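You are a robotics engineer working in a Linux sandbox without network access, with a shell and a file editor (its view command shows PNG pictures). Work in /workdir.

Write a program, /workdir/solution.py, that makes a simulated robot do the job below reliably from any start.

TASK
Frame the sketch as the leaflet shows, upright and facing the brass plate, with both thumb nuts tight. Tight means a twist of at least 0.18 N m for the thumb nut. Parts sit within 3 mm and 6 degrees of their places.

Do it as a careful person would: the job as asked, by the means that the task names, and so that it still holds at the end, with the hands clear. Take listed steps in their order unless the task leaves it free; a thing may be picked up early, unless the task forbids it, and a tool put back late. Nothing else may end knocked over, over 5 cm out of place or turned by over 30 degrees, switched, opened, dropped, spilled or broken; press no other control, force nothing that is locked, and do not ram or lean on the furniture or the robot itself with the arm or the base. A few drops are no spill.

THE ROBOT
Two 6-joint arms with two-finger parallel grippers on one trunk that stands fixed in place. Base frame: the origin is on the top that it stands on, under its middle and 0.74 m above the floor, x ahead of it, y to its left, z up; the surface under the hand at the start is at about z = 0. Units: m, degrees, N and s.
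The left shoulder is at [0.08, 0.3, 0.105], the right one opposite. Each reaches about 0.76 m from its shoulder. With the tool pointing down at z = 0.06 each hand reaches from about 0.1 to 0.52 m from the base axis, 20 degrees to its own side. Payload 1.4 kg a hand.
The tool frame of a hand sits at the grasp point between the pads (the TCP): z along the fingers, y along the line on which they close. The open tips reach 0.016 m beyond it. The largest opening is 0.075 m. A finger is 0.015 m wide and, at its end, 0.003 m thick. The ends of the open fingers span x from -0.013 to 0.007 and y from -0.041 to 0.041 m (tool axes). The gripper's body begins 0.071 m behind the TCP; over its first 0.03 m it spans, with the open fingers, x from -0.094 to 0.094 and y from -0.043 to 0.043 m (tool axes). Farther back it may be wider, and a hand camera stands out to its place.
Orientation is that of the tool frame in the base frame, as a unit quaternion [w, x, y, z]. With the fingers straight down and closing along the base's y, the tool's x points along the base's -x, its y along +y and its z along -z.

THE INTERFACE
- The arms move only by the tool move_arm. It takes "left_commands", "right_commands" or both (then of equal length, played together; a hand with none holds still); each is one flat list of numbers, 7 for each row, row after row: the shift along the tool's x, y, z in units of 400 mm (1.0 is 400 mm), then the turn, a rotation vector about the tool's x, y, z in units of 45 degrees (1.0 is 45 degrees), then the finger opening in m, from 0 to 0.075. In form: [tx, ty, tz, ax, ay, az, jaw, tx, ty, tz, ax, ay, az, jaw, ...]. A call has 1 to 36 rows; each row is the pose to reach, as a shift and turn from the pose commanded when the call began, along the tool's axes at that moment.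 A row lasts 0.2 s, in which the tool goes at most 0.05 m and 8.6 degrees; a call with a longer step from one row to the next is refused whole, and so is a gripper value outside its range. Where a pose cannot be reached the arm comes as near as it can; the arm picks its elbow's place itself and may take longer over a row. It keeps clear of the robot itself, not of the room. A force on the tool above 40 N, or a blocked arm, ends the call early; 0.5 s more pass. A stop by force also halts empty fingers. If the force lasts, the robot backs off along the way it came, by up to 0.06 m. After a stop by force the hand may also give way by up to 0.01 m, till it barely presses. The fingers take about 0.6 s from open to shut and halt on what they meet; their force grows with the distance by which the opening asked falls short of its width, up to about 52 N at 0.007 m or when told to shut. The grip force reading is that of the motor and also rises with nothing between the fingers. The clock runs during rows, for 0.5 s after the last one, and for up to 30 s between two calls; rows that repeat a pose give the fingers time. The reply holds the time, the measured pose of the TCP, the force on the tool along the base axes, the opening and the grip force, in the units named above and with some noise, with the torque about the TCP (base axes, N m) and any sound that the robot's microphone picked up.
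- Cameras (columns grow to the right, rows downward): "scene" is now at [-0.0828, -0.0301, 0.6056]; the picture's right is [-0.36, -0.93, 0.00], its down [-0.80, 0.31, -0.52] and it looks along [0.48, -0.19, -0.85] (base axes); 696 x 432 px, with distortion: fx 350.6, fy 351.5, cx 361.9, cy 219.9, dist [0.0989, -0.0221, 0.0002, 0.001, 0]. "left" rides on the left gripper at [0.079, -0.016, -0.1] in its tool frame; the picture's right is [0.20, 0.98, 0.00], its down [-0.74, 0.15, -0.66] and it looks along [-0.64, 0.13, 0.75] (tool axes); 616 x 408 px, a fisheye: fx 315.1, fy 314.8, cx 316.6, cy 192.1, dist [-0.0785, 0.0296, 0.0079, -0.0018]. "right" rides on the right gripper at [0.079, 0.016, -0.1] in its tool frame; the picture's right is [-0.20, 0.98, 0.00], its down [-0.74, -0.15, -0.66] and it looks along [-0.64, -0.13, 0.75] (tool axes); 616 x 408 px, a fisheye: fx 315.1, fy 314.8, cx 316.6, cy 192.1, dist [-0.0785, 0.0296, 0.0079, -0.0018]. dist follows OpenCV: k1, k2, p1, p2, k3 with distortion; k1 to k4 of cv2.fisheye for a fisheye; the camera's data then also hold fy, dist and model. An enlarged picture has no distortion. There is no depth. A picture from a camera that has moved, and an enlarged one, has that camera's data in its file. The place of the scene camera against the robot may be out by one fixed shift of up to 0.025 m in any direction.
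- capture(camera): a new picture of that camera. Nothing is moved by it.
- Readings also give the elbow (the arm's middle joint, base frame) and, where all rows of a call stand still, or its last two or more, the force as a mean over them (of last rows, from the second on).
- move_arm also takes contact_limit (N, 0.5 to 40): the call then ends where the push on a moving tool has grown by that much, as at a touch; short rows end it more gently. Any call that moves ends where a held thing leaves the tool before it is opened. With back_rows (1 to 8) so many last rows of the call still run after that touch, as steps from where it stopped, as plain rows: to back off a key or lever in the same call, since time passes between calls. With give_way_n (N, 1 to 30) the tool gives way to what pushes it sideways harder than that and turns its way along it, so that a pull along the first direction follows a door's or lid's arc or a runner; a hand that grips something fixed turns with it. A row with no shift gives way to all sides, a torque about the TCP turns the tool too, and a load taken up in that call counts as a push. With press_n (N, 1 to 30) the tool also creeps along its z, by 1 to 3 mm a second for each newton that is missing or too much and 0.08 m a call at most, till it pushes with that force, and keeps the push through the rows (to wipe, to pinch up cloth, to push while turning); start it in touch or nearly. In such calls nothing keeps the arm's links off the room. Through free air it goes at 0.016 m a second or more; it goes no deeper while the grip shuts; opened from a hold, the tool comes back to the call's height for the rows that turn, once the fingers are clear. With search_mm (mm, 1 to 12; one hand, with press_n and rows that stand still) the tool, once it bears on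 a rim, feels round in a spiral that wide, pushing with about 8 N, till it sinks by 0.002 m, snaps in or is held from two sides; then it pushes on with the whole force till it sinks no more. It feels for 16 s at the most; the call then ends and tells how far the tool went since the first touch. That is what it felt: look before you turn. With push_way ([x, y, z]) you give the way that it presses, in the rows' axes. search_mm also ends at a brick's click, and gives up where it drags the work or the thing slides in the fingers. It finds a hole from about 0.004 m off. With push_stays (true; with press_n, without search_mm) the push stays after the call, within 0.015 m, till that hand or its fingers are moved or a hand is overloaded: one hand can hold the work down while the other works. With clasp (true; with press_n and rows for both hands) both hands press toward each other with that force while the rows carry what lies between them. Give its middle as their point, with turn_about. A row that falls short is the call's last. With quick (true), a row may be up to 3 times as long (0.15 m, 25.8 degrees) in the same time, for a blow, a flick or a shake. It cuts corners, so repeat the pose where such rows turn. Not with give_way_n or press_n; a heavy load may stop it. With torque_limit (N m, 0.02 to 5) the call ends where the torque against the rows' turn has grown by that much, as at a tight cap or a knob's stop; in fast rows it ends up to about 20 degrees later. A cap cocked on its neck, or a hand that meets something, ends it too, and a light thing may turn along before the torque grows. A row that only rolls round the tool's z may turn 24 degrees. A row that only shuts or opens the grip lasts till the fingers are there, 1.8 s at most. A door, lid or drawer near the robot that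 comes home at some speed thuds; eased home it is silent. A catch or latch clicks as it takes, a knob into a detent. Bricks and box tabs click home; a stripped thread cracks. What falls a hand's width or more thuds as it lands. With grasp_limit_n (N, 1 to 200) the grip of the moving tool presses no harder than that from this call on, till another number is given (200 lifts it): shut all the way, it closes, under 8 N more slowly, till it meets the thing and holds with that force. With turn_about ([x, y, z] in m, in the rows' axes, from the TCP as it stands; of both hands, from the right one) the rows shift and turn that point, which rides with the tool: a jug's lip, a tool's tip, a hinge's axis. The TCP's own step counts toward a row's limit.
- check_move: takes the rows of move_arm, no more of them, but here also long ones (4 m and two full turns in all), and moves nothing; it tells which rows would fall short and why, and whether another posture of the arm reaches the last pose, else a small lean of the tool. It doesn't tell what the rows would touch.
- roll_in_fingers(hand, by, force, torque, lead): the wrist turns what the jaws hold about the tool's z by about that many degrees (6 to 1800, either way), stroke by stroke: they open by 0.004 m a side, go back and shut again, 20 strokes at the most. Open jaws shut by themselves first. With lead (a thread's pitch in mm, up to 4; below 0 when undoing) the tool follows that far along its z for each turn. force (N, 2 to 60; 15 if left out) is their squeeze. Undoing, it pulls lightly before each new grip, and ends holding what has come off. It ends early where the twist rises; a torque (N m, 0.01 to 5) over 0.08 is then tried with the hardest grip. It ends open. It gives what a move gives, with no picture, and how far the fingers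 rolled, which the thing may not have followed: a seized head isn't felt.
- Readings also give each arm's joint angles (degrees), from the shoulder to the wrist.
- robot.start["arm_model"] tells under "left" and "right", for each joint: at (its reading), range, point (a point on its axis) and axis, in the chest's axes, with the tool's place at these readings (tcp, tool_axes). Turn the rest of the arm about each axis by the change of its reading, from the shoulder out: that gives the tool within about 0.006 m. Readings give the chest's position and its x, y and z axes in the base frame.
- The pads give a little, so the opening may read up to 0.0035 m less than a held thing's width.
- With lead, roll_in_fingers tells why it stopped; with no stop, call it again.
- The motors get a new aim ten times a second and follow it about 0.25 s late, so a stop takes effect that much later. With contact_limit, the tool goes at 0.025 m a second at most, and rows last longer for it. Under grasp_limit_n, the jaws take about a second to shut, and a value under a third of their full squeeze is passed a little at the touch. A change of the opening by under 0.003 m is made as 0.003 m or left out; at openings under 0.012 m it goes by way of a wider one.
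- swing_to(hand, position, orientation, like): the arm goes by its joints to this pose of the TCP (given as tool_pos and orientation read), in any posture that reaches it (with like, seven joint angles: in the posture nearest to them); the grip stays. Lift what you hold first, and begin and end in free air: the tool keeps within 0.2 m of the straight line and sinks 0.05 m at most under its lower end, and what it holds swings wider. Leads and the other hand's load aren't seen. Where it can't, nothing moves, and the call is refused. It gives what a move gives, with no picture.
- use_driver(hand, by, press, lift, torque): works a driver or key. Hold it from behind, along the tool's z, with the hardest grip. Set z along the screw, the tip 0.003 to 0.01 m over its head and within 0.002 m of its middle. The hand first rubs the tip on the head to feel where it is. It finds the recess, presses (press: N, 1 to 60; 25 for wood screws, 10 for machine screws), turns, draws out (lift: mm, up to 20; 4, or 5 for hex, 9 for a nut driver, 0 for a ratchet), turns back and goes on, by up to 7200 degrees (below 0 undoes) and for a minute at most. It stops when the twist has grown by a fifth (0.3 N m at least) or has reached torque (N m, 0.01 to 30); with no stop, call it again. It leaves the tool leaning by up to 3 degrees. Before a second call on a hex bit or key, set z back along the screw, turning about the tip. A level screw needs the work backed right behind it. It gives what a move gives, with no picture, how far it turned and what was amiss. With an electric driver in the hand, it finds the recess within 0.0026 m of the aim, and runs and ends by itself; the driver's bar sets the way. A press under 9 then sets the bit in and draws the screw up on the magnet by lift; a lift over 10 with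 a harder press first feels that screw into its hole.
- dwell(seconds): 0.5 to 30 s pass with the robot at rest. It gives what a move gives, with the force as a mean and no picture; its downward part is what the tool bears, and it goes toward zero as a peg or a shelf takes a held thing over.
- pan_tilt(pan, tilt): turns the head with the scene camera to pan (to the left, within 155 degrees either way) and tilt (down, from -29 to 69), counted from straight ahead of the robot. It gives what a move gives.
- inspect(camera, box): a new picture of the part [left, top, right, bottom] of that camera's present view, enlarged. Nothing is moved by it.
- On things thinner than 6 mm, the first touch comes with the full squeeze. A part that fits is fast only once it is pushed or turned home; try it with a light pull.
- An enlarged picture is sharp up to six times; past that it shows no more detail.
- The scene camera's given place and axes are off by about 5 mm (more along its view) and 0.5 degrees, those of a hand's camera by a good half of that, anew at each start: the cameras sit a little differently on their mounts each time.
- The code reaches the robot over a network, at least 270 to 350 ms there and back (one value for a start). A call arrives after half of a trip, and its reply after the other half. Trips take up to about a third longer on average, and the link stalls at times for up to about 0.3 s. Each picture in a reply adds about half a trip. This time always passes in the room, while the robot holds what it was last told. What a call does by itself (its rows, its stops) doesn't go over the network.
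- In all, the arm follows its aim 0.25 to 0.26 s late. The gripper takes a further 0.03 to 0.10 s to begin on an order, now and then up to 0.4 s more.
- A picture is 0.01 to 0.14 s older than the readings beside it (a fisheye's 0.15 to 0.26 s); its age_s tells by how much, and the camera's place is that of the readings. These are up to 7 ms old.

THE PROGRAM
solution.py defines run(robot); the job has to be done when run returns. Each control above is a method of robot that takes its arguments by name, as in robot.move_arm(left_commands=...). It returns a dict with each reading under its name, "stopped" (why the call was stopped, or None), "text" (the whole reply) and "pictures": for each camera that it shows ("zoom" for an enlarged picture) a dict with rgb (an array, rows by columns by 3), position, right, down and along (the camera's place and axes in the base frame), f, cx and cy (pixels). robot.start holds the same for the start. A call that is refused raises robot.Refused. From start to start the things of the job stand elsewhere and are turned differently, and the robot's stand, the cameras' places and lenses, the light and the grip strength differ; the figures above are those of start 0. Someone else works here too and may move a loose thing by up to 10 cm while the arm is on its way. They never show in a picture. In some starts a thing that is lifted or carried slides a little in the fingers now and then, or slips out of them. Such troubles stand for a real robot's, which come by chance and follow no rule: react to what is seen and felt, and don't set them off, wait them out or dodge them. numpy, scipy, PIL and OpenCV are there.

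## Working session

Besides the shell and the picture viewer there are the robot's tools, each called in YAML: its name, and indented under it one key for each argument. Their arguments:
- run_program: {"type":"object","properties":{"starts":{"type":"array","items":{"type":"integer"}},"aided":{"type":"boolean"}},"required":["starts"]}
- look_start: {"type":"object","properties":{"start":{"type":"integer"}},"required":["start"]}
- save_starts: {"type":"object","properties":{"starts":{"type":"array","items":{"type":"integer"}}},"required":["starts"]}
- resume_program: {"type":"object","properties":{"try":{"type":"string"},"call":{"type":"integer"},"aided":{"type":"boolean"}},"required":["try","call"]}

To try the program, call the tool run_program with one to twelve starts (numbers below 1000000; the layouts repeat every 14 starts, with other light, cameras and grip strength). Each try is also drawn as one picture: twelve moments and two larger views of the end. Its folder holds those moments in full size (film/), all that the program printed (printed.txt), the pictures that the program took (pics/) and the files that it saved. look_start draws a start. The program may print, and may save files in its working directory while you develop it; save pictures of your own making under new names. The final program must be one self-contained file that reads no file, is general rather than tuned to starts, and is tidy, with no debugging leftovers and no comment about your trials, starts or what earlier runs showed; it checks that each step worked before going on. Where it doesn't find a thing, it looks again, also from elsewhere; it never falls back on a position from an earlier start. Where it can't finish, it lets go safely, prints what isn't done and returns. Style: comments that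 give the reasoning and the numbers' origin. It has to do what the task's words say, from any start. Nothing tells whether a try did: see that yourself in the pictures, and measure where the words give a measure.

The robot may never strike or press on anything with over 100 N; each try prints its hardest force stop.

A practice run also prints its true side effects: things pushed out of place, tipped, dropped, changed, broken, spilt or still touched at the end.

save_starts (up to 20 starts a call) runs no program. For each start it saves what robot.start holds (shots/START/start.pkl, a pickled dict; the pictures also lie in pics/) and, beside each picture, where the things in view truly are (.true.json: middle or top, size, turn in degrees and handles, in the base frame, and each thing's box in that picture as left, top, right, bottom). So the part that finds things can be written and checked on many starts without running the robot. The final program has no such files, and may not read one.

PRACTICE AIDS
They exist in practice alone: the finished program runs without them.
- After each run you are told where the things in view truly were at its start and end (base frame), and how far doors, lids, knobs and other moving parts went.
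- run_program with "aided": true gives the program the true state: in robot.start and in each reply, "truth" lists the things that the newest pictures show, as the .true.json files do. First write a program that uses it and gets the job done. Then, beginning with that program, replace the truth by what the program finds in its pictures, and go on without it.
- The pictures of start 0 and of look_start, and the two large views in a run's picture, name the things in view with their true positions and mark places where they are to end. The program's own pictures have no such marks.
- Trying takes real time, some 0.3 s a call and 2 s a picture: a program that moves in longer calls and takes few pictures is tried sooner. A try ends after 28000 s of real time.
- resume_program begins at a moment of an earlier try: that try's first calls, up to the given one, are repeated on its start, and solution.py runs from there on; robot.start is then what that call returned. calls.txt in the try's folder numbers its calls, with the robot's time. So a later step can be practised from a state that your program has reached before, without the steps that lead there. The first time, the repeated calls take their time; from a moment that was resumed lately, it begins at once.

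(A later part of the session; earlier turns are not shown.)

```bash
cd /workdir && cat src/70_plans*
```

```text
# ---------------------------------------------------------------- where the arm can go

def on_the_table(points):
    """The part of the top on which things may be put down."""
    return (points[..., 0] > 0.0) & (points[..., 1] > -0.56)


class Room:
    """What the arm has to keep clear of. places maps parts to their poses, real or imagined.
    The robot itself keeps the hand off its foot, mostly by less than the usual berth."""

    def __init__(self, scene, places, berth=0.02):
        self.scene, self.arm, self.places, self.berth, self.foot = scene, scene.arm, places, berth, scene.arm.foot
        self.boxes = [(inv(M), (lo + hi) / 2, (hi - lo) / 2) for part, M in places.items() for lo, hi in part.shape.hull]
        idle = np.c_[scene.idle_arm.balls(scene.idle_arm.q, OPEN)]
        self.balls = np.vstack([idle[idle[:, 3] > 12 * MM] + (0, 0, 0, 10 * MM), POLE])

    @classmethod
    def now(cls, scene, without=(), berth=0.02):
        return cls(scene, {part: part.pose for part in scene.parts() if part not in (scene.arm.load, *without)}, berth)

    def changed(self, places, without=()):
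        places = {**self.places, **places}
        return Room(self.scene, {part: M for part, M in places.items() if part not in without}, self.berth)

    def gaps(self, centres, radii):
        """The distance from each ball to the nearest thing, the table aside."""
        x, y, z = np.moveaxis(centres, -1, 0)
        # The leaflet leans back just beyond the farthest part; other work lies to the left of the parts.
        far, left = self.scene.bounds
        gap = np.minimum(np.maximum(far + 0.35 * z - x, z - 0.28), np.maximum(left - y, z - 0.11))
        off = centres - self.foot * (1, 1, 0)
        column = np.maximum(norm(off[..., :2]) - 0.058, z - 0.16)
        plate = norm(np.maximum(abs(off) - (0.046, 0.11, 0.016), 0))
        gap = np.minimum(gap, np.minimum(column, plate) - self.berth)
        flat = centres.reshape(-1, 3)
        chunks = np.array_split(flat, len(flat) // 5000 + 1)
        gap = np.minimum(gap.ravel(), np.concatenate([(cdist(chunk, self.balls[:, :3]) - self.balls[:, 3]).min(1)
                                                      for chunk in chunks]))
        low = flat[:, 2] < 0.25
        flat, nearest = flat[low], gap[low]
        for M, middle, half in self.boxes:
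            nearest = np.minimum(nearest, norm(np.maximum(abs(apply(M, flat) - middle) - half, 0)))
        gap[low] = nearest
        return gap.reshape(x.shape) - radii

    def clearance(self, q, width, load=None, held=None, table=0.0):
        """The least gap at each posture. held is the load's pose in the tool; table is added to gaps above it."""
        frames, (centres, radii) = self.arm.tool.frames(q), self.arm.balls(q, width)
        centres, radii = centres[..., :-5, :], radii[:-5]   # the last five make up the shoulder
        if load is not None:
            skin = apply(frames[..., 6, :, :] @ held, load.shape.skin)
            centres, radii = np.concatenate([skin, centres], -2), np.r_[np.full(skin.shape[-2], 1 * MM), radii]
        # All but the last twelve, which make up the limbs, may meet the upper arm.
        off = apply(inv(frames[..., 1, :, :]), centres[..., :-12, :])
        off[..., 2] -= np.clip(off[..., 2], 0, 0.264)
        own = (norm(off) - 0.045 - radii[:-12]).min(-1) - min(self.berth, 0)
        return np.minimum(np.minimum(self.gaps(centres, radii), centres[..., 2] - radii + table).min(-1), own)

    def route(self, start, goal, width, load=None, held=None):
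        """Joint angles to stop at on a clear way to the goal, or None.
        A load stays over the bare table where it can, and a heavy one stays low."""
        rng, tool, heavy = np.random.default_rng(0), self.arm.tool, load is not None and load.heavy
        ends = self.clearance(np.array([start, goal]), width, load, held)

        def via(fraction, wildness):
            q = start + fraction * (goal - start)
            if load is not None and rng.uniform() < 0.3:   # drawn in toward the arm's foot
                hand = tool.frames(q)[6]
                q = tool.readings_for(shift(*rng.uniform(0, 0.5) * (self.foot - hand[:3, 3])[:2]) @ hand)
                wildness /= 4
            change = rng.normal(size=6) * wildness * np.array([25, 20, 20, 0, 15, 40]) * DEG
            change[1:3] -= rng.uniform(0, 1, 2) ** (1 + (load is not None)) * np.array([30, 12]) * DEG
            change[3] = -change[1] - change[2]
            return np.clip(q + change, Q_LOW + 3 * DEG, Q_HIGH - 3 * DEG)

        def cost(way):
            stops = np.array([start, *way])
            length = norm(np.diff(stops, axis=0) * (1, 1.5, 1.5, 0.5, 0.5, 0.4)).sum()
            if load is None:
                return length
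            hands = tool.frames(np.vstack([np.linspace(a, b, 12) for a, b in zip(stops, way)]))[:, 6]
            skin = apply(hands @ held, load.shape.skin[::5])
            over_things = ((self.scene.floor(skin, load) > 0) | ~on_the_table(skin)).any(1)
            run = norm(np.diff(skin.mean(1), axis=0))
            return length + 12 * run @ over_things[1:] + (25 if heavy else 5) * hands[:, 2, 3].max()

        def clear(way, margin, tight_for):
            stops = [start, *way]
            path = np.vstack([np.linspace(a, b, int(abs(b - a).max() / (2.5 * DEG)) + 2) for a, b in zip(stops, way)])
            if heavy:
                path = self.arm.levelled(path, held)
                if range_left(path).min() < min(range_left(path[[0, -1]]).min(), 2 * DEG):
                    return False
            run = np.r_[0, np.cumsum(norm(np.diff(forward(self.arm.hand, path)[:, :3, 3], axis=0)))]
            # Near its ends the way may be as tight as they are.
            near_ends = np.maximum(ends + 0.2 * (np.c_[run, run[-1] - run] - tight_for), np.minimum(ends, 6 * MM))
            need = np.minimum(margin, near_ends.min(1)) - 2 * MM
            return all((self.clearance(path[part], width, load, held) > need[part]).all()
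                       for part in (slice(2, None, 5), slice(None)))

        for margin, wildness, tight_for in ((0.02, 0.25, 0), (0.02, 1.0, 0), (0.012, 0.6, 0),
                                            (0.014, 0.2, 0.04), (0.01, 0.5, 0.06)):
            ways = [[via(rng.uniform(), wildness), goal] for _ in range(80)]
            ways += [[via(rng.uniform(-0.1, 0.3), wildness / 2), via(rng.uniform(0.7, 1.1), wildness / 2), goal]
                     for _ in range(140)]
            for way in sorted([[goal], *ways], key=lambda way: cost(way) + 0.1 * len(way)):
                if clear(way, margin, tight_for):
                    return way
        return None


# ---------------------------------------------------------------- grips

class Grip:
    """The tool's pose on a part. With turn 0 the fingers close along the part's y and lean toward its +x."""

    def __init__(self, x, z, turn, lean, width, cost, back=0, roll=0):
        self.pose = (shift(x * MM, 0, z * MM) @ spin(2, turn * DEG) @ spin(1, -lean * DEG) @ DOWN
                     @ shift(z=-back * MM) @ spin(2, roll * DEG))
        self.width, self.cost = width * MM, cost
        self.opening = max(width + 20, 32) * MM   # on the way to the part


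def side_grip(z, turn, lean, cost, back=0):
    """The face with the grooves makes a poorer hold."""
    across_grooves = turn % 180 > 0
    return Grip(0, z, turn, lean, 24 if across_grooves else 36, cost + 0.3 * across_grooves, back)


def low_height(lean):
    """The TCP's height (mm) at which the fingertips, 16 mm beyond it and 12 mm wide, stay 3 mm above the table."""
    return 3 + 16 * np.cos(lean * DEG) + 6 * abs(np.sin(lean * DEG))


QUARTERS = (0, 90, 180, 270)
# The wrist can't point the fingers straight down above about 0.18 m, so tall lifts need a leaning grip.
SIDE_GRIPS = [side_grip(82, turn, lean, abs(abs(lean) - 28) / 20 + back / 8, back)
              for turn in QUARTERS for lean in range(-56, 64, 7) for back in (0, 8)]
# Taken lower down, it can be lifted even from beside the arm's foot.
SIDE_GRIPS += [side_grip(z, turn, lean, (100 - z) / 5) for z in (67, 52) for turn in QUARTERS for lean in range(-28, 29, 14)]
# Straight across its middle, a lying side can be taken anywhere, but not stood up.
SIDE_GRIPS += [side_grip(51, turn, lean, 12, back=8) for turn in QUARTERS for lean in (-90, 90)]
RAIL_GRIPS = [Grip(x, low_height(lean), turn, lean, 36, abs(lean - 10) / 20 + abs(x) / 25)
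              for turn in (0, 180) for x in (-40, -20, 0, 20, 40) for lean in range(-20, 41, 10)]
# Leaning by 15 degrees puts the wrist right above the nut, so that the arm hardly moves while it turns it.
NUT_GRIPS = [Grip(0, low_height(lean), 0, lean, 26, abs(lean - 15) / 6) for lean in (15, 25, 0, -7, -15, -30)]
# A dropped nut may lie on its edge or upside down. Near the table the hand can lean by 47 degrees toward its
# camera and by 43 the other way, so one carry by the fingertips turns the nut over by a quarter.
NUT_GRIPS += [Grip(0, z, 180 * (lean < 0), lean, 26, 8, back=12)
              for z, lean in ((11.5, 47), (11.5, -43), (7, 137), (7, -133))]
# These only take it to where there is room for that: by its knurl, or by its two faces.
NUT_GRIPS += [Grip(0, 7 if abs(lean) > 135 else 10.5, 180 * (lean < 0), lean, 26, 8, back=8)
              for lean in (65, 105, 165, -75, -105, -165)]
NUT_GRIPS += [Grip(0, 9, 0, 90, 18, 8, back=8, roll=roll) for roll in (90, -90)]
# The base is too wide for the jaws. Pinched along its length, a rod bears its weight without swinging.
BASE_GRIPS = [Grip(x, 100, turn, lean, 6, abs(lean) / 10)
              for x in (-79, 79) for turn in (90, 270) for lean in (-15, 0, 15, 30)]


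def sheet_grips(*heights):
    """Sheets are taken near the top edge, so that the fingers needn't go far in between them."""
    return [Grip(-way * x, z, 90 - way * 90, lean, 2.9, abs(lean - 28) / 15 + x / 40 + (96 - z) / 14)
            for z in heights for way in (1, -1) for x in (0, 20, 40) for lean in range(14, 57, 7)]


def grip_costs(room, part, poses, rise, roughly=False):
    """For each of the part's poses and each grip, how awkward it is to hold it there and rise above;
    infinite if it can't be done. Roughly, only the arm's reach counts."""
    grips = part.grips
    hands = np.asarray(poses)[..., None, :, :] @ np.array([grip.pose for grip in grips])
    q = room.arm.tool.readings_for(np.stack([hands, shift(z=rise) @ hands]))
    spare = range_left(q).min(0) / DEG
    # A wrist turned far sideways nears its singular posture.
    costs = np.where(spare > 2.5, np.maximum(9 - spare, 0) / 2 + abs(q[..., 4]).max(0) ** 2, np.inf)
    costs[abs(hands[..., 2, 1]) > 0.25] = np.inf   # the fingers have to close on a nearly level line
    fine = np.isfinite(costs)
    if fine.any() and not roughly:
        openings = np.broadcast_to([grip.opening for grip in grips], fine.shape)[fine]
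        gap = room.changed({}, without=[part]).clearance(q[:, fine], openings, table=6 * MM).min(0) / MM
        costs[fine] += np.where(gap > 4, np.maximum(12 - gap, 0) / 3, np.inf)
    return costs + [grip.cost / 2 for grip in grips]


def pick_costs(room, part, poses, roughly=False):
    """Likewise for taking it up: one row for each of its twins."""
    return grip_costs(room, part, np.asarray(poses)[..., None, :, :] @ np.array(part.shape.twins), part.lift, roughly)


@dataclass
class Carry:
    cost: float
    twin: np.ndarray   # which of the part's look-alike poses the grip refers to
    grip: Grip
    goal: np.ndarray


def best_carry(part, picks, places, goals):
    """Joins pick_costs with the grip_costs at the goals."""
    costs = picks[:, None] + places
    twin, goal, grip = np.unravel_index(costs.argmin(), costs.shape)
    return Carry(costs.min(), part.shape.twins[twin], part.grips[grip], goals[goal])


def free_spots(room, part, rest):
    """Poses on the table with room about them, and how much each is to be avoided."""
    radius, azimuth, yaw = np.mgrid[0.2:0.42:0.035, -80:90:8, 0:360:30].reshape(3, -1)
    spots = spin(2, azimuth * DEG) @ shift(1) @ spin(2, yaw * DEG)
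    spots[:, :2, 3] = spots[:, :2, 3] * radius[:, None] + room.foot[:2]
    skin = apply(rest, part.shape.skin)
    outline = apply(spots, skin[skin[:, 2] < 2 * MM]) + 0.01 * EZ
    gap = room.changed({}, without=[part]).gaps(outline, 0).min(1)
    fine = (gap > 0.025) & on_the_table(outline).all(1)
    spots, costs = spots[fine] @ rest, (np.maximum(0.07 - gap, 0) * 40 + abs(radius - 0.29) * 8)[fine]
    costs += 3 * norm(spots[:, :2, 3] - part.pose[:2, 3])
    return spots[np.argsort(costs)[:360]], np.sort(costs)[:360]


def plan_stopover(room, part, picks, places=None, later=None):
    """A carry to a spot on the table from which the goal is in easy reach, or else to any good spot.
    places are the grip_costs at the goal; later is the other arm's room, if that is to take the part from there."""
    def total(spots, roughly):
        there = grip_costs(room, part, spots, part.lift, roughly)
        again = pick_costs(later or room, part, spots, roughly or later is not None).min(-2)
        onward = again.min(-1) if places is None else np.minimum((again + places.min(0)).min(-1), again.min(-1) + 20)
        return (picks.min(0) + there).min(-1) + np.minimum(onward, 30), there

    # What has toppled is stood up if that can be done.
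    for rest in itertools.chain(*part.shape.rests):
        spots, costs = free_spots(room, part, rest)
        rough = np.concatenate([total(some, True)[0] for some in np.array_split(spots, len(spots) // 30 + 1)])
        for batch in np.array_split(np.argsort(costs + rough), len(spots) // 12 + 1)[:8]:
            totals, there = total(spots[batch], False)
            if np.isfinite(totals).any():
                best = (totals + costs[batch]).argmin()
                carry = best_carry(part, picks, there[best, None], spots[batch[best], None])
                carry.cost = totals[best] + costs[batch[best]]
                return carry
    return None


# ---------------------------------------------------------------- where to build the frame
# The parts' seats in the base's axes, and from how far above they are lowered.

SIDE_SEATS = {end: shift(end * (ROD_X - HOLE_X), 0, POCKET_FLOOR) @ spin(2, (1 - end) * np.pi / 2) for end in (1, -1)}
SHEET_SEATS = [shift(0, groove * GROOVE_PITCH, BASE_TOP) for groove in (1, 0, -1)]
RAIL_SEAT = shift(z=SIDE_TOP)
NUT_SEATS = {end: shift(end * ROD_X, 0, SIDE_TOP + 14 * MM) for end in (1, -1)}
SIDE_RISE, SHEET_RISE, RAIL_RISE, NUT_RISE = (ROD_TOP - POCKET_FLOOR + 5 * MM, SIDE_TOP - BASE_TOP + 14 * MM,
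                                              ROD_TOP - SIDE_TOP + 5 * MM, ROD_TOP - SIDE_TOP - 9 * MM)


def building_costs(scene, room, sites, roughly):
    """How awkward all steps would be with the base at these sites (at one site, unless roughly)."""
    costs = 0
    for seat in SIDE_SEATS.values():
        costs += grip_costs(room, scene.sides[0], sites @ seat, SIDE_RISE, roughly).min(-1)
    if not roughly:
        room = room.changed({side: sites @ seat for side, seat in zip(scene.sides, SIDE_SEATS.values())})
    for sheet, seat in zip(scene.sheets, SHEET_SEATS):
        picks = pick_costs(room, sheet, scene.stance(sheet), roughly).min(0)
        costs += (picks + grip_costs(room, sheet, sites @ seat, SHEET_RISE, roughly)).min(-1)
        room = room.changed({}, without=[sheet])
    costs += grip_costs(room, scene.rail, sites @ RAIL_SEAT, RAIL_RISE, roughly).min(-1)
    for seat in NUT_SEATS.values():
        turned = (sites @ seat)[..., None, :, :] @ np.array(scene.nuts[0].shape.twins)
        costs += grip_costs(room, scene.nuts[0], turned[..., ::2, :, :], NUT_RISE, roughly).min((-1, -2))
        # The fingers need a good part of a turn for each stroke.
        reach = range_left(room.arm.tool.readings_for(shift(z=6 * MM) @ turned @ NUT_GRIPS[0].pose))
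        costs += 24 / np.maximum((reach > 2 * DEG).sum(-1) - 1, 0.1)
    # The head's camera sees the frame best to the left of the arm.
    azimuth = heading(sites[..., :2, 3] - room.foot[:2]) / DEG
    return costs + np.maximum(40 - azimuth, 0) / 6


def gap_to_base(part, sites):
    """How far the part is from the base's outline, with the base at these sites."""
    skin = apply(inv(sites) @ part.pose, part.shape.skin[::3])
    return norm(np.maximum(abs(skin[..., :2]) - (0.105, 0.04), 0)).min(-1)


def plan_site(scene):
    """The site for the base, and the parts that have to make way for it."""
    base, room = scene.base, Room.now(scene, without=[scene.base])
    radius, azimuth, turn = np.mgrid[0.23:0.36:0.015, -60:85:6, 120:241:12].reshape(3, -1)
    sites = spin(2, azimuth * DEG) @ shift(1) @ spin(2, turn * DEG)
    sites[:, :2, 3] = sites[:, :2, 3] * radius[:, None] + room.foot[:2]
    outline = apply(sites, base.shape.skin[base.shape.skin[:, 2] == 0]) + 0.01 * EZ
    fixed = Room(scene, {scene.rack: scene.rack.pose})
    sites = sites[(fixed.gaps(outline, 0).min(1) > 0.022) & on_the_table(outline).all(1)]
    sites = np.concatenate([base.pose[None], sites])
    movable = [scene.rail, *scene.sides, *scene.nuts]
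    blocked = np.array([gap_to_base(part, sites) < 0.025 for part in movable]).T
    blocked[0] = False
    effort = 3 * blocked.sum(1) + 5 * norm(sites[:, :2, 3] - base.pose[:2, 3]) + 2 * (np.arange(len(sites)) > 0)
    # Only sites near the least effort can win, which saves working out the others.
    picks = pick_costs(room, base, base.pose)[0]
    effort += np.minimum((picks + grip_costs(room, base, sites, base.lift, True)).min(-1), 6) * (np.arange(len(sites)) > 0)
    rough = np.full(len(sites), np.inf)
    for batch in np.array_split(np.argsort(effort), len(sites) // 100 + 1):
        if effort[batch[0]] + 4 < rough.min():
            rough[batch] = effort[batch] + building_costs(scene, room, sites[batch], True)
    best, now = (np.inf, None, []), {part: min(pick_costs(Room.now(scene), part, part.pose).min(), 12) for part in movable}
    for i in np.argsort(rough)[:60]:
        if rough[i] < best[0]:
            moved = list(itertools.compress(movable, blocked[i]))
            there = room.changed({base: sites[i]}, without=moved)
            cost = effort[i] + building_costs(scene, there, sites[i], False)
            for part in movable if cost < best[0] else ():
                cost += now[part] if part in moved else min(pick_costs(there, part, part.pose).min(), 12)
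            if cost < best[0]:
                log("site", round(rough[i], 1), round(cost, 1), round(effort[i], 1), fmt(sites[i]), len(moved))
                best = (cost, sites[i], moved)
    return best[1:]


def plan_haul(scene, site, picks):
    """A carry of the base that has a clear way, the base's poses on that way, and the sides that have to
    make way for it. None if no one grip suits both ends."""
    base, room = scene.base, Room.now(scene, without=[scene.base], berth=0)
    costs = picks[0] + grip_costs(room, base, site, base.lift)
    for without in ([], scene.sides[:1], scene.sides[1:], scene.sides):
        for i in np.argsort(costs)[:min(np.isfinite(costs).sum(), 4)]:
            grip = base.grips[i]
            start, goal = room.arm.tool.readings_for(shift(z=base.lift) @ np.array([base.pose, site]) @ grip.pose)
            way = room.changed({}, without).route(start, goal, grip.width, base, inv(grip.pose))
            if way is not None:
                path = np.vstack([np.linspace(a, b, 8) for a, b in zip([start, *way], way)])
                return Carry(costs[i], np.eye(4), grip, site), room.arm.tool.frames(path)[:, 6] @ inv(grip.pose), without
    return None


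def frame_moved(room, motion):
    """The room after the base has slid over the table, with what is mounted on it."""
    base = room.scene.base
    return room.changed({part: motion @ M for part, M in room.places.items() if base in (part, part.parent)})


def plan_drag(room, motion):
    """The cost, the part and the grip by which the frame is best slid so: a side if it has one, or else a rod."""
    base, moved = room.scene.base, frame_moved(room, motion)
    options = []
    for handle in [side for side in room.scene.sides if side.parent is base] or [base]:
        costs = (grip_costs(room, handle, handle.pose, handle.lift)
                 + grip_costs(moved, handle, motion @ handle.pose, handle.lift))
        options.append((costs.min(), handle, handle.grips[costs.argmin()]))
    return min(options, key=lambda option: option[0])


def plan_retreat(room, part):
    """A short slide of the frame that leaves room for the hand at a part beside it, or None."""
    base = room.scene.base
    x, y, turn = np.mgrid[-0.12:0.13:0.03, -0.09:0.1:0.03, -30:31:15].reshape(3, -1)
    slides = spin(2, turn * DEG)
    slides[:, 0, 3], slides[:, 1, 3] = x, y
    outline = base.shape.skin[base.shape.skin[:, 2] == 0] + 0.01 * EZ
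    swept = apply(base.pose @ np.array([between(np.eye(4), M, np.linspace(0, 1, 6)) for M in slides]), outline)
    gaps = room.changed({}, [other for other in room.places if base in (other, other.parent)]).gaps(swept, 0)
    clear = (gaps > np.minimum(gaps[:, :1] - 1 * MM, 0.012)).all((1, 2)) & on_the_table(swept[:, -1]).all(1)
    travel = norm(swept[:, -1] - swept[:, 0]).max(1)
    best = (np.inf, None)
    for i in sorted(np.nonzero(clear)[0], key=travel.__getitem__):
        motion = base.pose @ slides[i] @ inv(base.pose)
        if 30 * travel[i] < best[0]:
            # What leans on the base will come to lie otherwise; then all that can be done is to leave it room.
            blind = 50 - 500 * min(gap_to_base(part, motion @ base.pose), 0.06)
            cost = 30 * travel[i] + min(pick_costs(frame_moved(room, motion), part, part.pose).min(), blind)
            if cost < best[0]:
                best = min(best, (cost + plan_drag(room, motion)[0] / 4, motion), key=lambda option: option[0])
    return best[1]
```

```bash
cd /workdir && cat src/80_handling*
```

```text
# ---------------------------------------------------------------- finding and handling the parts

class Unfinished(Exception):
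    """The job can't go on."""


HOVER = 4 * MM   # the rocking stays within this


class Handler(Scene):
    LOOKOUT_TURNS = np.array([-90, -55, -20, 15, 50])   # the pictures overlap by half

    @staticmethod
    def lookout(turn):
        """The posture in which the hand's camera looks straight down from 0.37 m, well above everything."""
        return np.array([turn, -20, 100, 86, -20, 100]) * DEG

    def go(self, goal):
        """To these readings by a clear way."""
        arm = self.arm
        arm.find_aim()
        held = arm.load and arm.load.seen_from(arm.tool)
        way = Room.now(self, berth=0).route(arm.q, goal, arm.jaw if arm.load is None else arm.width, arm.load, held)
        if way is None:
            raise Trouble("no clear way for the arm")
        if arm.load is not self.base:
            return arm.glide(*way)
        # If the base slides down its rod it drags on the table unfelt, so it is looked at every few centimetres.
        for start, stop in zip([arm.q, *way], way):
            corners = apply(arm.tool.frames(np.linspace(start, stop, 9))[:, 6] @ held, arm.load.shape.corners())
            for q in np.linspace(start, stop, int(norm(np.diff(corners, axis=0)).sum(0).max() / 0.07) + 2)[1:]:
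                arm.glide(q)
                self.check_hold()

    def survey(self, turns):
        """Looks the table over with both cameras and finds the parts that aren't known."""
        arm, pictures = self.arm, []
        self.go(self.lookout(np.clip(arm.q[0] / DEG, min(turns), max(turns))))   # up first, for what isn't known
        arm.jaw = 4 * MM   # shut fingers hide the least
        for turn in sorted(turns, reverse=bool(arm.q[0] > 0)):
            arm.glide(self.lookout(turn))
            if turn in (min(turns), max(turns)):
                pictures.append(self.overview(self.head))
                self.find([self.base, self.rail], pictures, [self.head], 1)
            pictures.append(self.overview(arm.camera))
        # Each part that is found takes its colour out of the search for the others.
        self.find(self.loose, pictures, [self.head], 1)
        self.find(self.loose, pictures, [self.head, arm.camera], 4)

    def set_bounds(self):
        if not (self.base.found and self.rack.found):
            raise Trouble("the base or the rack isn't to be seen")
        self.bounds = np.array([0, 0.13])
        for part in self.parts():
            self.widen_bounds(part)

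    def widen_bounds(self, part):
        self.bounds = np.maximum(self.bounds, part.corners()[:, :2].max(0) + (0.015, 0.06))

    def take_stock(self):
        """Someone may have moved a thing. Whatever isn't in its place is searched for."""
        for part in [part for part in self.loose if part.parent is self.table]:
            if self.well_in_view(self.head, part, 0.4) and not self.still_there(self.head, part):
                part.parent = None
        if self.base.found + self.rack.found == 1:
            self.find([self.base, self.rack], [self.overview(self.head)], [self.head], 2)
        for turns in (self.LOOKOUT_TURNS, self.LOOKOUT_TURNS + 17):
            if self.arm.load is None and not all(part.found for part in self.loose):
                self.survey(turns)

    def still_there(self, camera, part):
        """Looks for the part where it was, and then a little wider."""
        for wider in (False, True):
            if wider and part.parent is self.table:
                part.slide(5, 5)
            if self.look(camera, part) is not False:
                return True
        return False

    def find(self, parts, pictures, cameras, tries):
        """What is mounted on a base that has gone missing is found with that."""
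        for part in [part for part in parts if part.parent is None]:
            for (_, spot, rests), camera in itertools.product(self.candidates(part, pictures)[:tries], cameras):
                part.put(self.table, [*self.bedded(part, spot @ rests[0]), spot @ rests[0]][0])
                if (camera is self.head or self.view_from_above(part)) and self.confirm(part, spot, rests, camera):
                    self.widen_bounds(part)
                    if part is self.rack:
                        self.find_sheets()
                    break
                part.parent = None

    def find_sheets(self):
        """The rack's front is the long side toward the robot."""
        rack = self.rack
        if rack.found and rack.pose[:2, 1] @ rack.pose[:2, 3] < 0:
            rack.hand_to(self.table, twin=spin(2, np.pi))
        for sheet in self.sheets:
            if sheet.parent in (None, rack):
                self.expect_in_rack(sheet)

    def slot_of(self, sheet):
        """The sketch has the back slot and the pane the front one."""
        return shift(0, (1 - self.sheets.index(sheet)) * SLOT_PITCH, SLOT_FLOOR)

    def expect_in_rack(self, sheet):
        sheet.put(self.rack, self.slot_of(sheet) @ spin(0, -3 * DEG), spread((1, 0.7, 0.2), (3.5, 0.1, 0.4)))

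    def view_from_above(self, part):
        """Brings the hand's camera to where it sees the part."""
        arm = self.arm
        middle = apply(part.pose, part.shape.middle)
        # What lies ahead of the fingers, or to a side of that, is in the clear part of the picture.
        turn, lean, sway = np.mgrid[0:360:15, -45:31:15, -40:41:20].reshape(3, -1) * DEG
        aimed = pose(p=middle) @ spin(2, turn) @ spin(1, lean) @ spin(0, sway) @ DOWN
        offsets = np.array(list(itertools.product([0], (0, -0.07, 0.07), (-0.09, -0.115, -0.14, -0.165, -0.2))))
        views = np.concatenate([aimed @ shift(*offset) for offset in offsets])
        q, eyes = arm.tool.readings_for(views), (views @ arm.camera.local)[:, :3, 3]
        costs = abs(norm((eyes - middle)[:, :2]) - 0.11) * 20 + norm(q - arm.q) / 3
        costs += np.repeat(abs(offsets[:, 1]), len(aimed)) * 10
        high = views[:, 2, 3] > 0.135   # above a side that hasn't been found yet
        room = Room.now(self, berth=0.005)
        order = np.array(sorted(np.nonzero(high & (range_left(q) > 3 * DEG))[0], key=costs.__getitem__)[:1200], int)
        for i in order[room.clearance(q[order], arm.jaw) > 0.025] if len(order) else ():
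            blocked = any(behind_boxes(apply(inv(M), [middle]), apply(inv(M), eyes[i]), other.shape.hull)[0]
                          for other, M in room.places.items() if other is not part)
            if not blocked and not behind_balls(middle[None], eyes[i], np.c_[arm.balls(q[i], arm.jaw)][-8:])[0]:
                self.go(q[i])
                return True
        return False

    # -- taking and moving

    def tool_for(self, M):
        """The tool's pose that gives the held part the pose M."""
        return M @ self.arm.tool.seen_from(self.arm.load)

    def readings_for(self, M):
        q = self.arm.tool.readings_for(M)
        if range_left(q) < -1 * DEG:
            raise Trouble("a pose is out of reach")
        return np.clip(q, Q_LOW, Q_HIGH)

    def make_sure(self, part, camera=None):
        if self.still_there(camera or self.arm.camera, part):
            return
        if part.parent is self.base:   # it may have gone with the base, or show better from the head
            self.make_sure(self.base, self.head)
            if self.look(self.head, part):
                return
        (self.rack if part.parent is self.rack else part).parent = None
        raise Trouble(f"the {part.name} isn't where it was")

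    def reach_for(self, part, grip, opening=None):
        """Brings the open fingers down round the part."""
        arm, tool = self.arm, self.arm.tool
        arm.jaw = opening or grip.opening

        def above():
            return shift(z=part.lift) @ pose((self.stance(part) @ grip.pose)[:3, :3], (part.pose @ grip.pose)[:3, 3])

        self.go(self.readings_for(above()))
        self.make_sure(part)
        if abs((inv(above()) @ tool.pose)[1, 3]) > 3 * MM:
            arm.straight(above())
        arm.straight(self.stance(part) @ grip.pose)
        log("down", fmt(inv(self.stance(part) @ grip.pose) @ tool.pose))
        self.make_sure(part)
        if norm((inv(self.stance(part) @ grip.pose) @ tool.pose)[:3, 3]) > 8 * MM:
            raise Trouble(f"the fingers didn't get down to the {part.name}")

    def shut_on(self, part, grip):
        arm = self.arm
        arm.set_jaw(0)
        log("width", arm.width, arm.reply["right_grasp_force"])
        if not -4.5 * MM < arm.width - grip.width < 3 * MM or arm.width < 1 * MM:
            raise Trouble(f"the fingers missed the {part.name}")

    def take(self, part, carry, opening=None):
        """Grips the part and lifts it."""
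        arm, grip = self.arm, carry.grip
        part.hand_to(part.parent, carry.twin)
        self.reach_for(part, grip, opening)
        part.hand_to(arm.tool, inv(part.pose) @ self.stance(part))
        self.shut_on(part, grip)
        arm.load, self.grip = part, grip
        self.squeeze(part, grip)
        arm.straight(shift(z=part.lift) @ arm.tool.pose)
        self.check_hold()

    def squeeze(self, part, grip):
        """The pads centre the part and turn it flat against them."""
        slopes = (adjoint(inv(grip.pose)) / spread(0.3, 0.5)[:, None])[[1, 3, 5]]
        part.loosen(spread(2, 2.5))
        self.belief.update(part, self.arm.tool, lambda M: (slopes @ unstep(grip.pose @ M), slopes))

    def check_hold(self, *others):
        """Measures anew how the part lies in the fingers, since it may slide along the pads at any time."""
        arm, part, grip = self.arm, self.arm.load, self.grip
        for slide in (1, 3):
            part.loosen(spread((2.5 * slide, 0.1, 2.5 * slide), (0.15, 1.5 * slide, 0.15)), arm.tool.seen_from(part))
            # It can swing about the line on which the fingers close, and the base about the rod that it hangs by.
            part.loosen(spread(0, 3 * slide * (EZ if part is self.base else 0)), shift(*grip.pose[:3, 3]))
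            if self.look(arm.camera, part, *others) is not False:
                if part is self.base and norm((part.seen_from(arm.tool) @ grip.pose)[:3, 3]) > 0.02:
                    raise Trouble("the base has slid down in the fingers")
                return
        for angle in [*sorted(range(-120, 121, 15), key=abs), 0] if part is not self.base else ():
            part.put(arm.tool, spin(1, angle * DEG) @ inv(grip.pose), spread(1, 1))
            part.loosen(spread((8, 0, 8), (0, 6, 0)), arm.tool.seen_from(part))
            if self.look(arm.camera, part):
                break
        raise Trouble(f"the {part.name} isn't in the fingers as it was")

    def watch(self, *targets):
        """Measures the held part and what it is to go into, from the hand and from the head."""
        self.check_hold(*targets)
        self.look(self.head, self.arm.load, *targets)

    def aim(self, part_pose, point, tolerance, *targets):
        """Holds the part so that a dip takes it through the pose part_pose(), with its point within the tolerance."""
        arm, part = self.arm, self.arm.load

        def goal():
            q = self.readings_for(self.tool_for(part_pose()))
            q[1] += HOVER / arm.point_slopes(apply(part_pose(), point))[2, 1]
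            return q, arm.tool.frames(q)[6] @ part.seen_from(arm.tool)

        def miss():
            return apply(inv(goal()[1]) @ part.pose, point) - point

        def aimed(slack):
            turn = unstep(inv(goal()[1]) @ part.pose)[3:]
            return (abs(miss()) < slack * tolerance).all(), (abs(turn) < slack * np.array([0.6, 0.8, 0.3]) * DEG).all()

        for _ in range(5):
            for _ in range(4):
                if aimed(1)[1]:
                    # The wrist is left as it is, and the big joints alone bring the point to its place.
                    change = np.linalg.solve(arm.point_slopes(apply(part.pose, point))[:, :3], -part.pose[:3, :3] @ miss())
                    arm.settle(arm.q + np.r_[change, 0, 0, 0], joints=3)
                else:
                    arm.settle(goal()[0])
                log("  settled", miss() / MM, fmt(inv(goal()[1]) @ part.pose), arm.trim / DEG)
                if all(aimed(1)):
                    break
            self.watch(*targets)
            log("  watched", miss() / MM, fmt(inv(goal()[1]) @ part.pose), np.sqrt(np.diag(part.doubt(targets[0]))) / spread(1, 1))
            if all(aimed(1.4)):
                return

    def let_go(self, parent, width=None):
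        """Opens the fingers and draws them straight up."""
        arm, part = self.arm, self.arm.load
        part.hand_to(parent)
        arm.load = None
        arm.set_jaw(width or self.grip.opening)
        arm.rise(part.lift)

    def set_down(self, goal):
        """Puts the held part on the table."""
        arm, part = self.arm, self.arm.load
        self.go(self.readings_for(self.tool_for(shift(z=part.lift) @ goal)))
        self.check_hold()
        arm.straight(self.tool_for(shift(z=-2 * MM) @ goal), mm_a_row=4)
        log("on spot", fmt(inv(goal) @ part.pose))
        self.let_go(self.table)
        spot = on_table(*apply(part.pose, part.shape.middle)[:2], heading((part.pose @ inv(goal))[:3, 0]))
        part.put(self.table, spot @ part.rest(goal))
        part.slide(2, 2)
        # A nut is quick to tip over.
        if part in self.nuts and not self.confirm(part, shift(*spot[:2, 3]), part.shape.rests[0], arm.camera):
            part.parent = None
            raise Trouble("the thumb nut has rolled away")
        self.make_sure(part)

    def picks(self, part, without=()):
        """The pick_costs for a part where it is. Near its foot, the robot is asked whether it would go there."""
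        # The fingertips may come as near to what the part lies on as to the table.
        sunk = {other: shift(z=-6 * MM) @ other.pose for other in self.supports(part) if self.perched(part)}
        cramped, tight, roomy = (pick_costs(Room.now(self, berth=berth).changed(sunk, without), part, self.stance(part))
                                 for berth in (-0.012, 0.002, 0.035))
        costs = np.minimum(tight, cramped + 4)
        inward = (self.arm.foot - part.pose[:3, 3]) * (1, 1, 0)
        stance = shift(*inward / norm(inward) * 3 * MM) @ self.stance(part)   # with some room for errors
        doubtful = sorted(zip(*np.nonzero(np.isfinite(costs) & ~np.isfinite(roomy))), key=costs.__getitem__)
        for n, (twin, grip) in enumerate(doubtful):
            hand = stance @ part.shape.twins[twin] @ part.grips[grip].pose
            fine = n < 80 and self.arm.would_reach([shift(z=part.lift) @ hand, hand], part.grips[grip].opening)
            costs[twin, grip] += 1 if fine else np.inf
        log("asked", part.name, len(doubtful), sum(np.isfinite(costs[i]) for i in doubtful), costs.min())
        # After a setback, chance helps to choose another way.
        return costs + np.random.default_rng(self.setbacks).uniform(0, self.setbacks, costs.shape)

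    def move(self, part, carry):
        self.take(part, carry)
        self.set_down(carry.goal)

    def put_aside(self, part, shape, poses):
        """Puts the part where it leaves room for that shape at those poses."""
        kept_free = {Part(Belief(), "", shape): shift(z=-M[2, 3]) @ M for M in poses}
        carry = plan_stopover(Room.now(self).changed(kept_free), part, self.picks(part))
        if carry is None:
            raise Trouble(f"the {part.name} can't be put aside")
        self.move(part, carry)

    def put_back(self):
        """Frees the hand, on the nearest spot that suits its grip."""
        part, room = self.arm.load, Room.now(self)
        for rest in itertools.chain(*part.shape.rests):
            spots, _ = free_spots(room, part, rest)
            q = self.arm.tool.readings_for(self.tool_for(np.array([spots, shift(z=part.lift) @ spots])))
            for i in [i for i in np.nonzero(range_left(q).min(0) > 2 * DEG)[0] if norm(q[1, i] - self.arm.q) < 2.5][:40]:
                if room.clearance(q[:, i], self.grip.opening, table=6 * MM).min() > 5 * MM:
                    return self.set_down(spots[i])
        raise Trouble(f"there is no place for the {part.name}")

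    def drag_frame(self, goal):
        """Slides the base over the table to that pose, with what is mounted on it."""
        arm, base = self.arm, self.base
        cost, handle, grip = plan_drag(Room.now(self, berth=0.005), goal @ inv(base.pose))
        log("drag", cost, fmt(inv(base.pose) @ goal))
        if not np.isfinite(cost):
            raise Trouble("the frame can't be moved")
        self.reach_for(handle, grip)
        self.shut_on(handle, grip)
        held = base.seen_from(arm.tool)
        arm.tug(goal @ inv(held))
        reached = arm.tool.pose @ held
        log("dragged", fmt(inv(goal) @ reached))
        base.put(self.table, on_table(*reached[:2, 3], heading(reached[:3, 0])))
        base.slide(6, 4)
        arm.set_jaw(grip.opening)
        arm.rise(handle.lift)
        self.make_sure(handle)
        self.make_sure(base, self.head)

    def way_back(self):
        return [] if self.site is None else between(self.base.pose, self.site, np.linspace(0, 1, 4))

    def tidy_up(self):
        """What has fallen onto another part or into the frame's way goes to a free spot, and the frame to its site."""
        for part in [part for part in (self.rail, *self.sides, *self.nuts) if part.parent is self.table]:
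            if self.perched(part) or any(gap_to_base(part, M) < 0.01 for M in self.way_back()):
                if not np.isfinite(self.picks(part).min()):
                    return self.make_reachable(part)
                self.put_aside(part, self.base.shape, self.way_back())
        if self.site is not None:
            site, self.site = self.site, None
            self.drag_frame(site)

    def next_of(self, parts):
        """The easiest to take of those that aren't in the frame."""
        left = [part for part in parts if part.found and part.parent is not self.base]
        if not left or not self.base.found:
            raise Trouble(f"the {(self.base if left else parts[0]).name} isn't to be seen")
        return min(left, key=lambda part: self.picks(part).min()) if len(left) > 1 else left[0]

    def make_reachable(self, part):
        """Clears away what is in the hand's way, or has the left arm bring the part nearer."""
        others = [other for other in (self.rail, *self.sides, *self.nuts)
                  if other.parent is self.table and other is not part]
        for other in sorted(others, key=lambda other: norm(other.pose[:3, 3] - part.pose[:3, 3]))[:2]:
            if self.picks(part, without=[other]).min() < self.picks(part).min() and np.isfinite(self.picks(other).min()):
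                return self.put_aside(other, other.shape, [other.pose])
        if part in self.sheets:
            raise Trouble(f"the {part.name} is out of reach")
        frame = [other for other in self.parts() if self.base in (other, other.parent)]
        leans = gap_to_base(part, self.base.pose) < 0.012
        if part is not self.base and (leans or self.picks(part, without=frame).min() < self.picks(part).min()):
            motion = plan_retreat(Room.now(self, berth=0.005), part)
            if motion is not None:
                self.site = self.base.pose if self.site is None else self.site
                self.drag_frame(motion @ self.base.pose)
                if leans and self.view_from_above(part):
                    self.make_sure(part)
                self.put_aside(part, self.base.shape, self.way_back())
                return self.tidy_up()
        self.go(self.lookout(-55))
        later = Room.now(self)
        self.change_arms()
        self.go(self.lookout(-30))
        self.look(self.arm.camera, part)
        carry = plan_stopover(Room.now(self), part, self.picks(part), later=later)
        if carry is None:
            raise Trouble(f"the {part.name} is out of reach")
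        self.move(part, carry)
        self.change_arms()

    def change_arms(self):
        if self.arm.hand == "left":
            self.go(self.lookout(30))
        self.arm, self.idle_arm = self.idle_arm, self.arm

    def fetch(self, part, goals, rise):
        """Takes the part so that it can be lowered onto one of the goals, which is returned.
        Where no grip suits both places, it is put down on the way and taken anew."""
        for _ in range(5):
            room = Room.now(self)
            # The fingers are meant to come near the sheets that are in the frame.
            framed = [sheet for sheet in self.sheets if sheet.parent is self.base]
            picks, places = self.picks(part), grip_costs(room.changed({}, framed), part, goals, rise)
            carry = best_carry(part, picks, places, goals)
            stopover = plan_stopover(room, part, picks, places) if carry.cost > 5 and part not in self.sheets else None
            log("plan", carry.cost, fmt(carry.grip.pose), stopover and (stopover.cost, fmt(stopover.grip.pose), fmt(stopover.goal)))
            if np.isfinite(carry.cost) and (stopover is None or carry.cost < stopover.cost + 2):
                self.take(part, carry)
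                return carry.goal
            if not np.isfinite(places).any():
                break
            if stopover is None:
                self.make_reachable(part)
            else:
                self.move(part, stopover)
        raise Trouble(f"the {part.name} can't be taken so that it fits")
```

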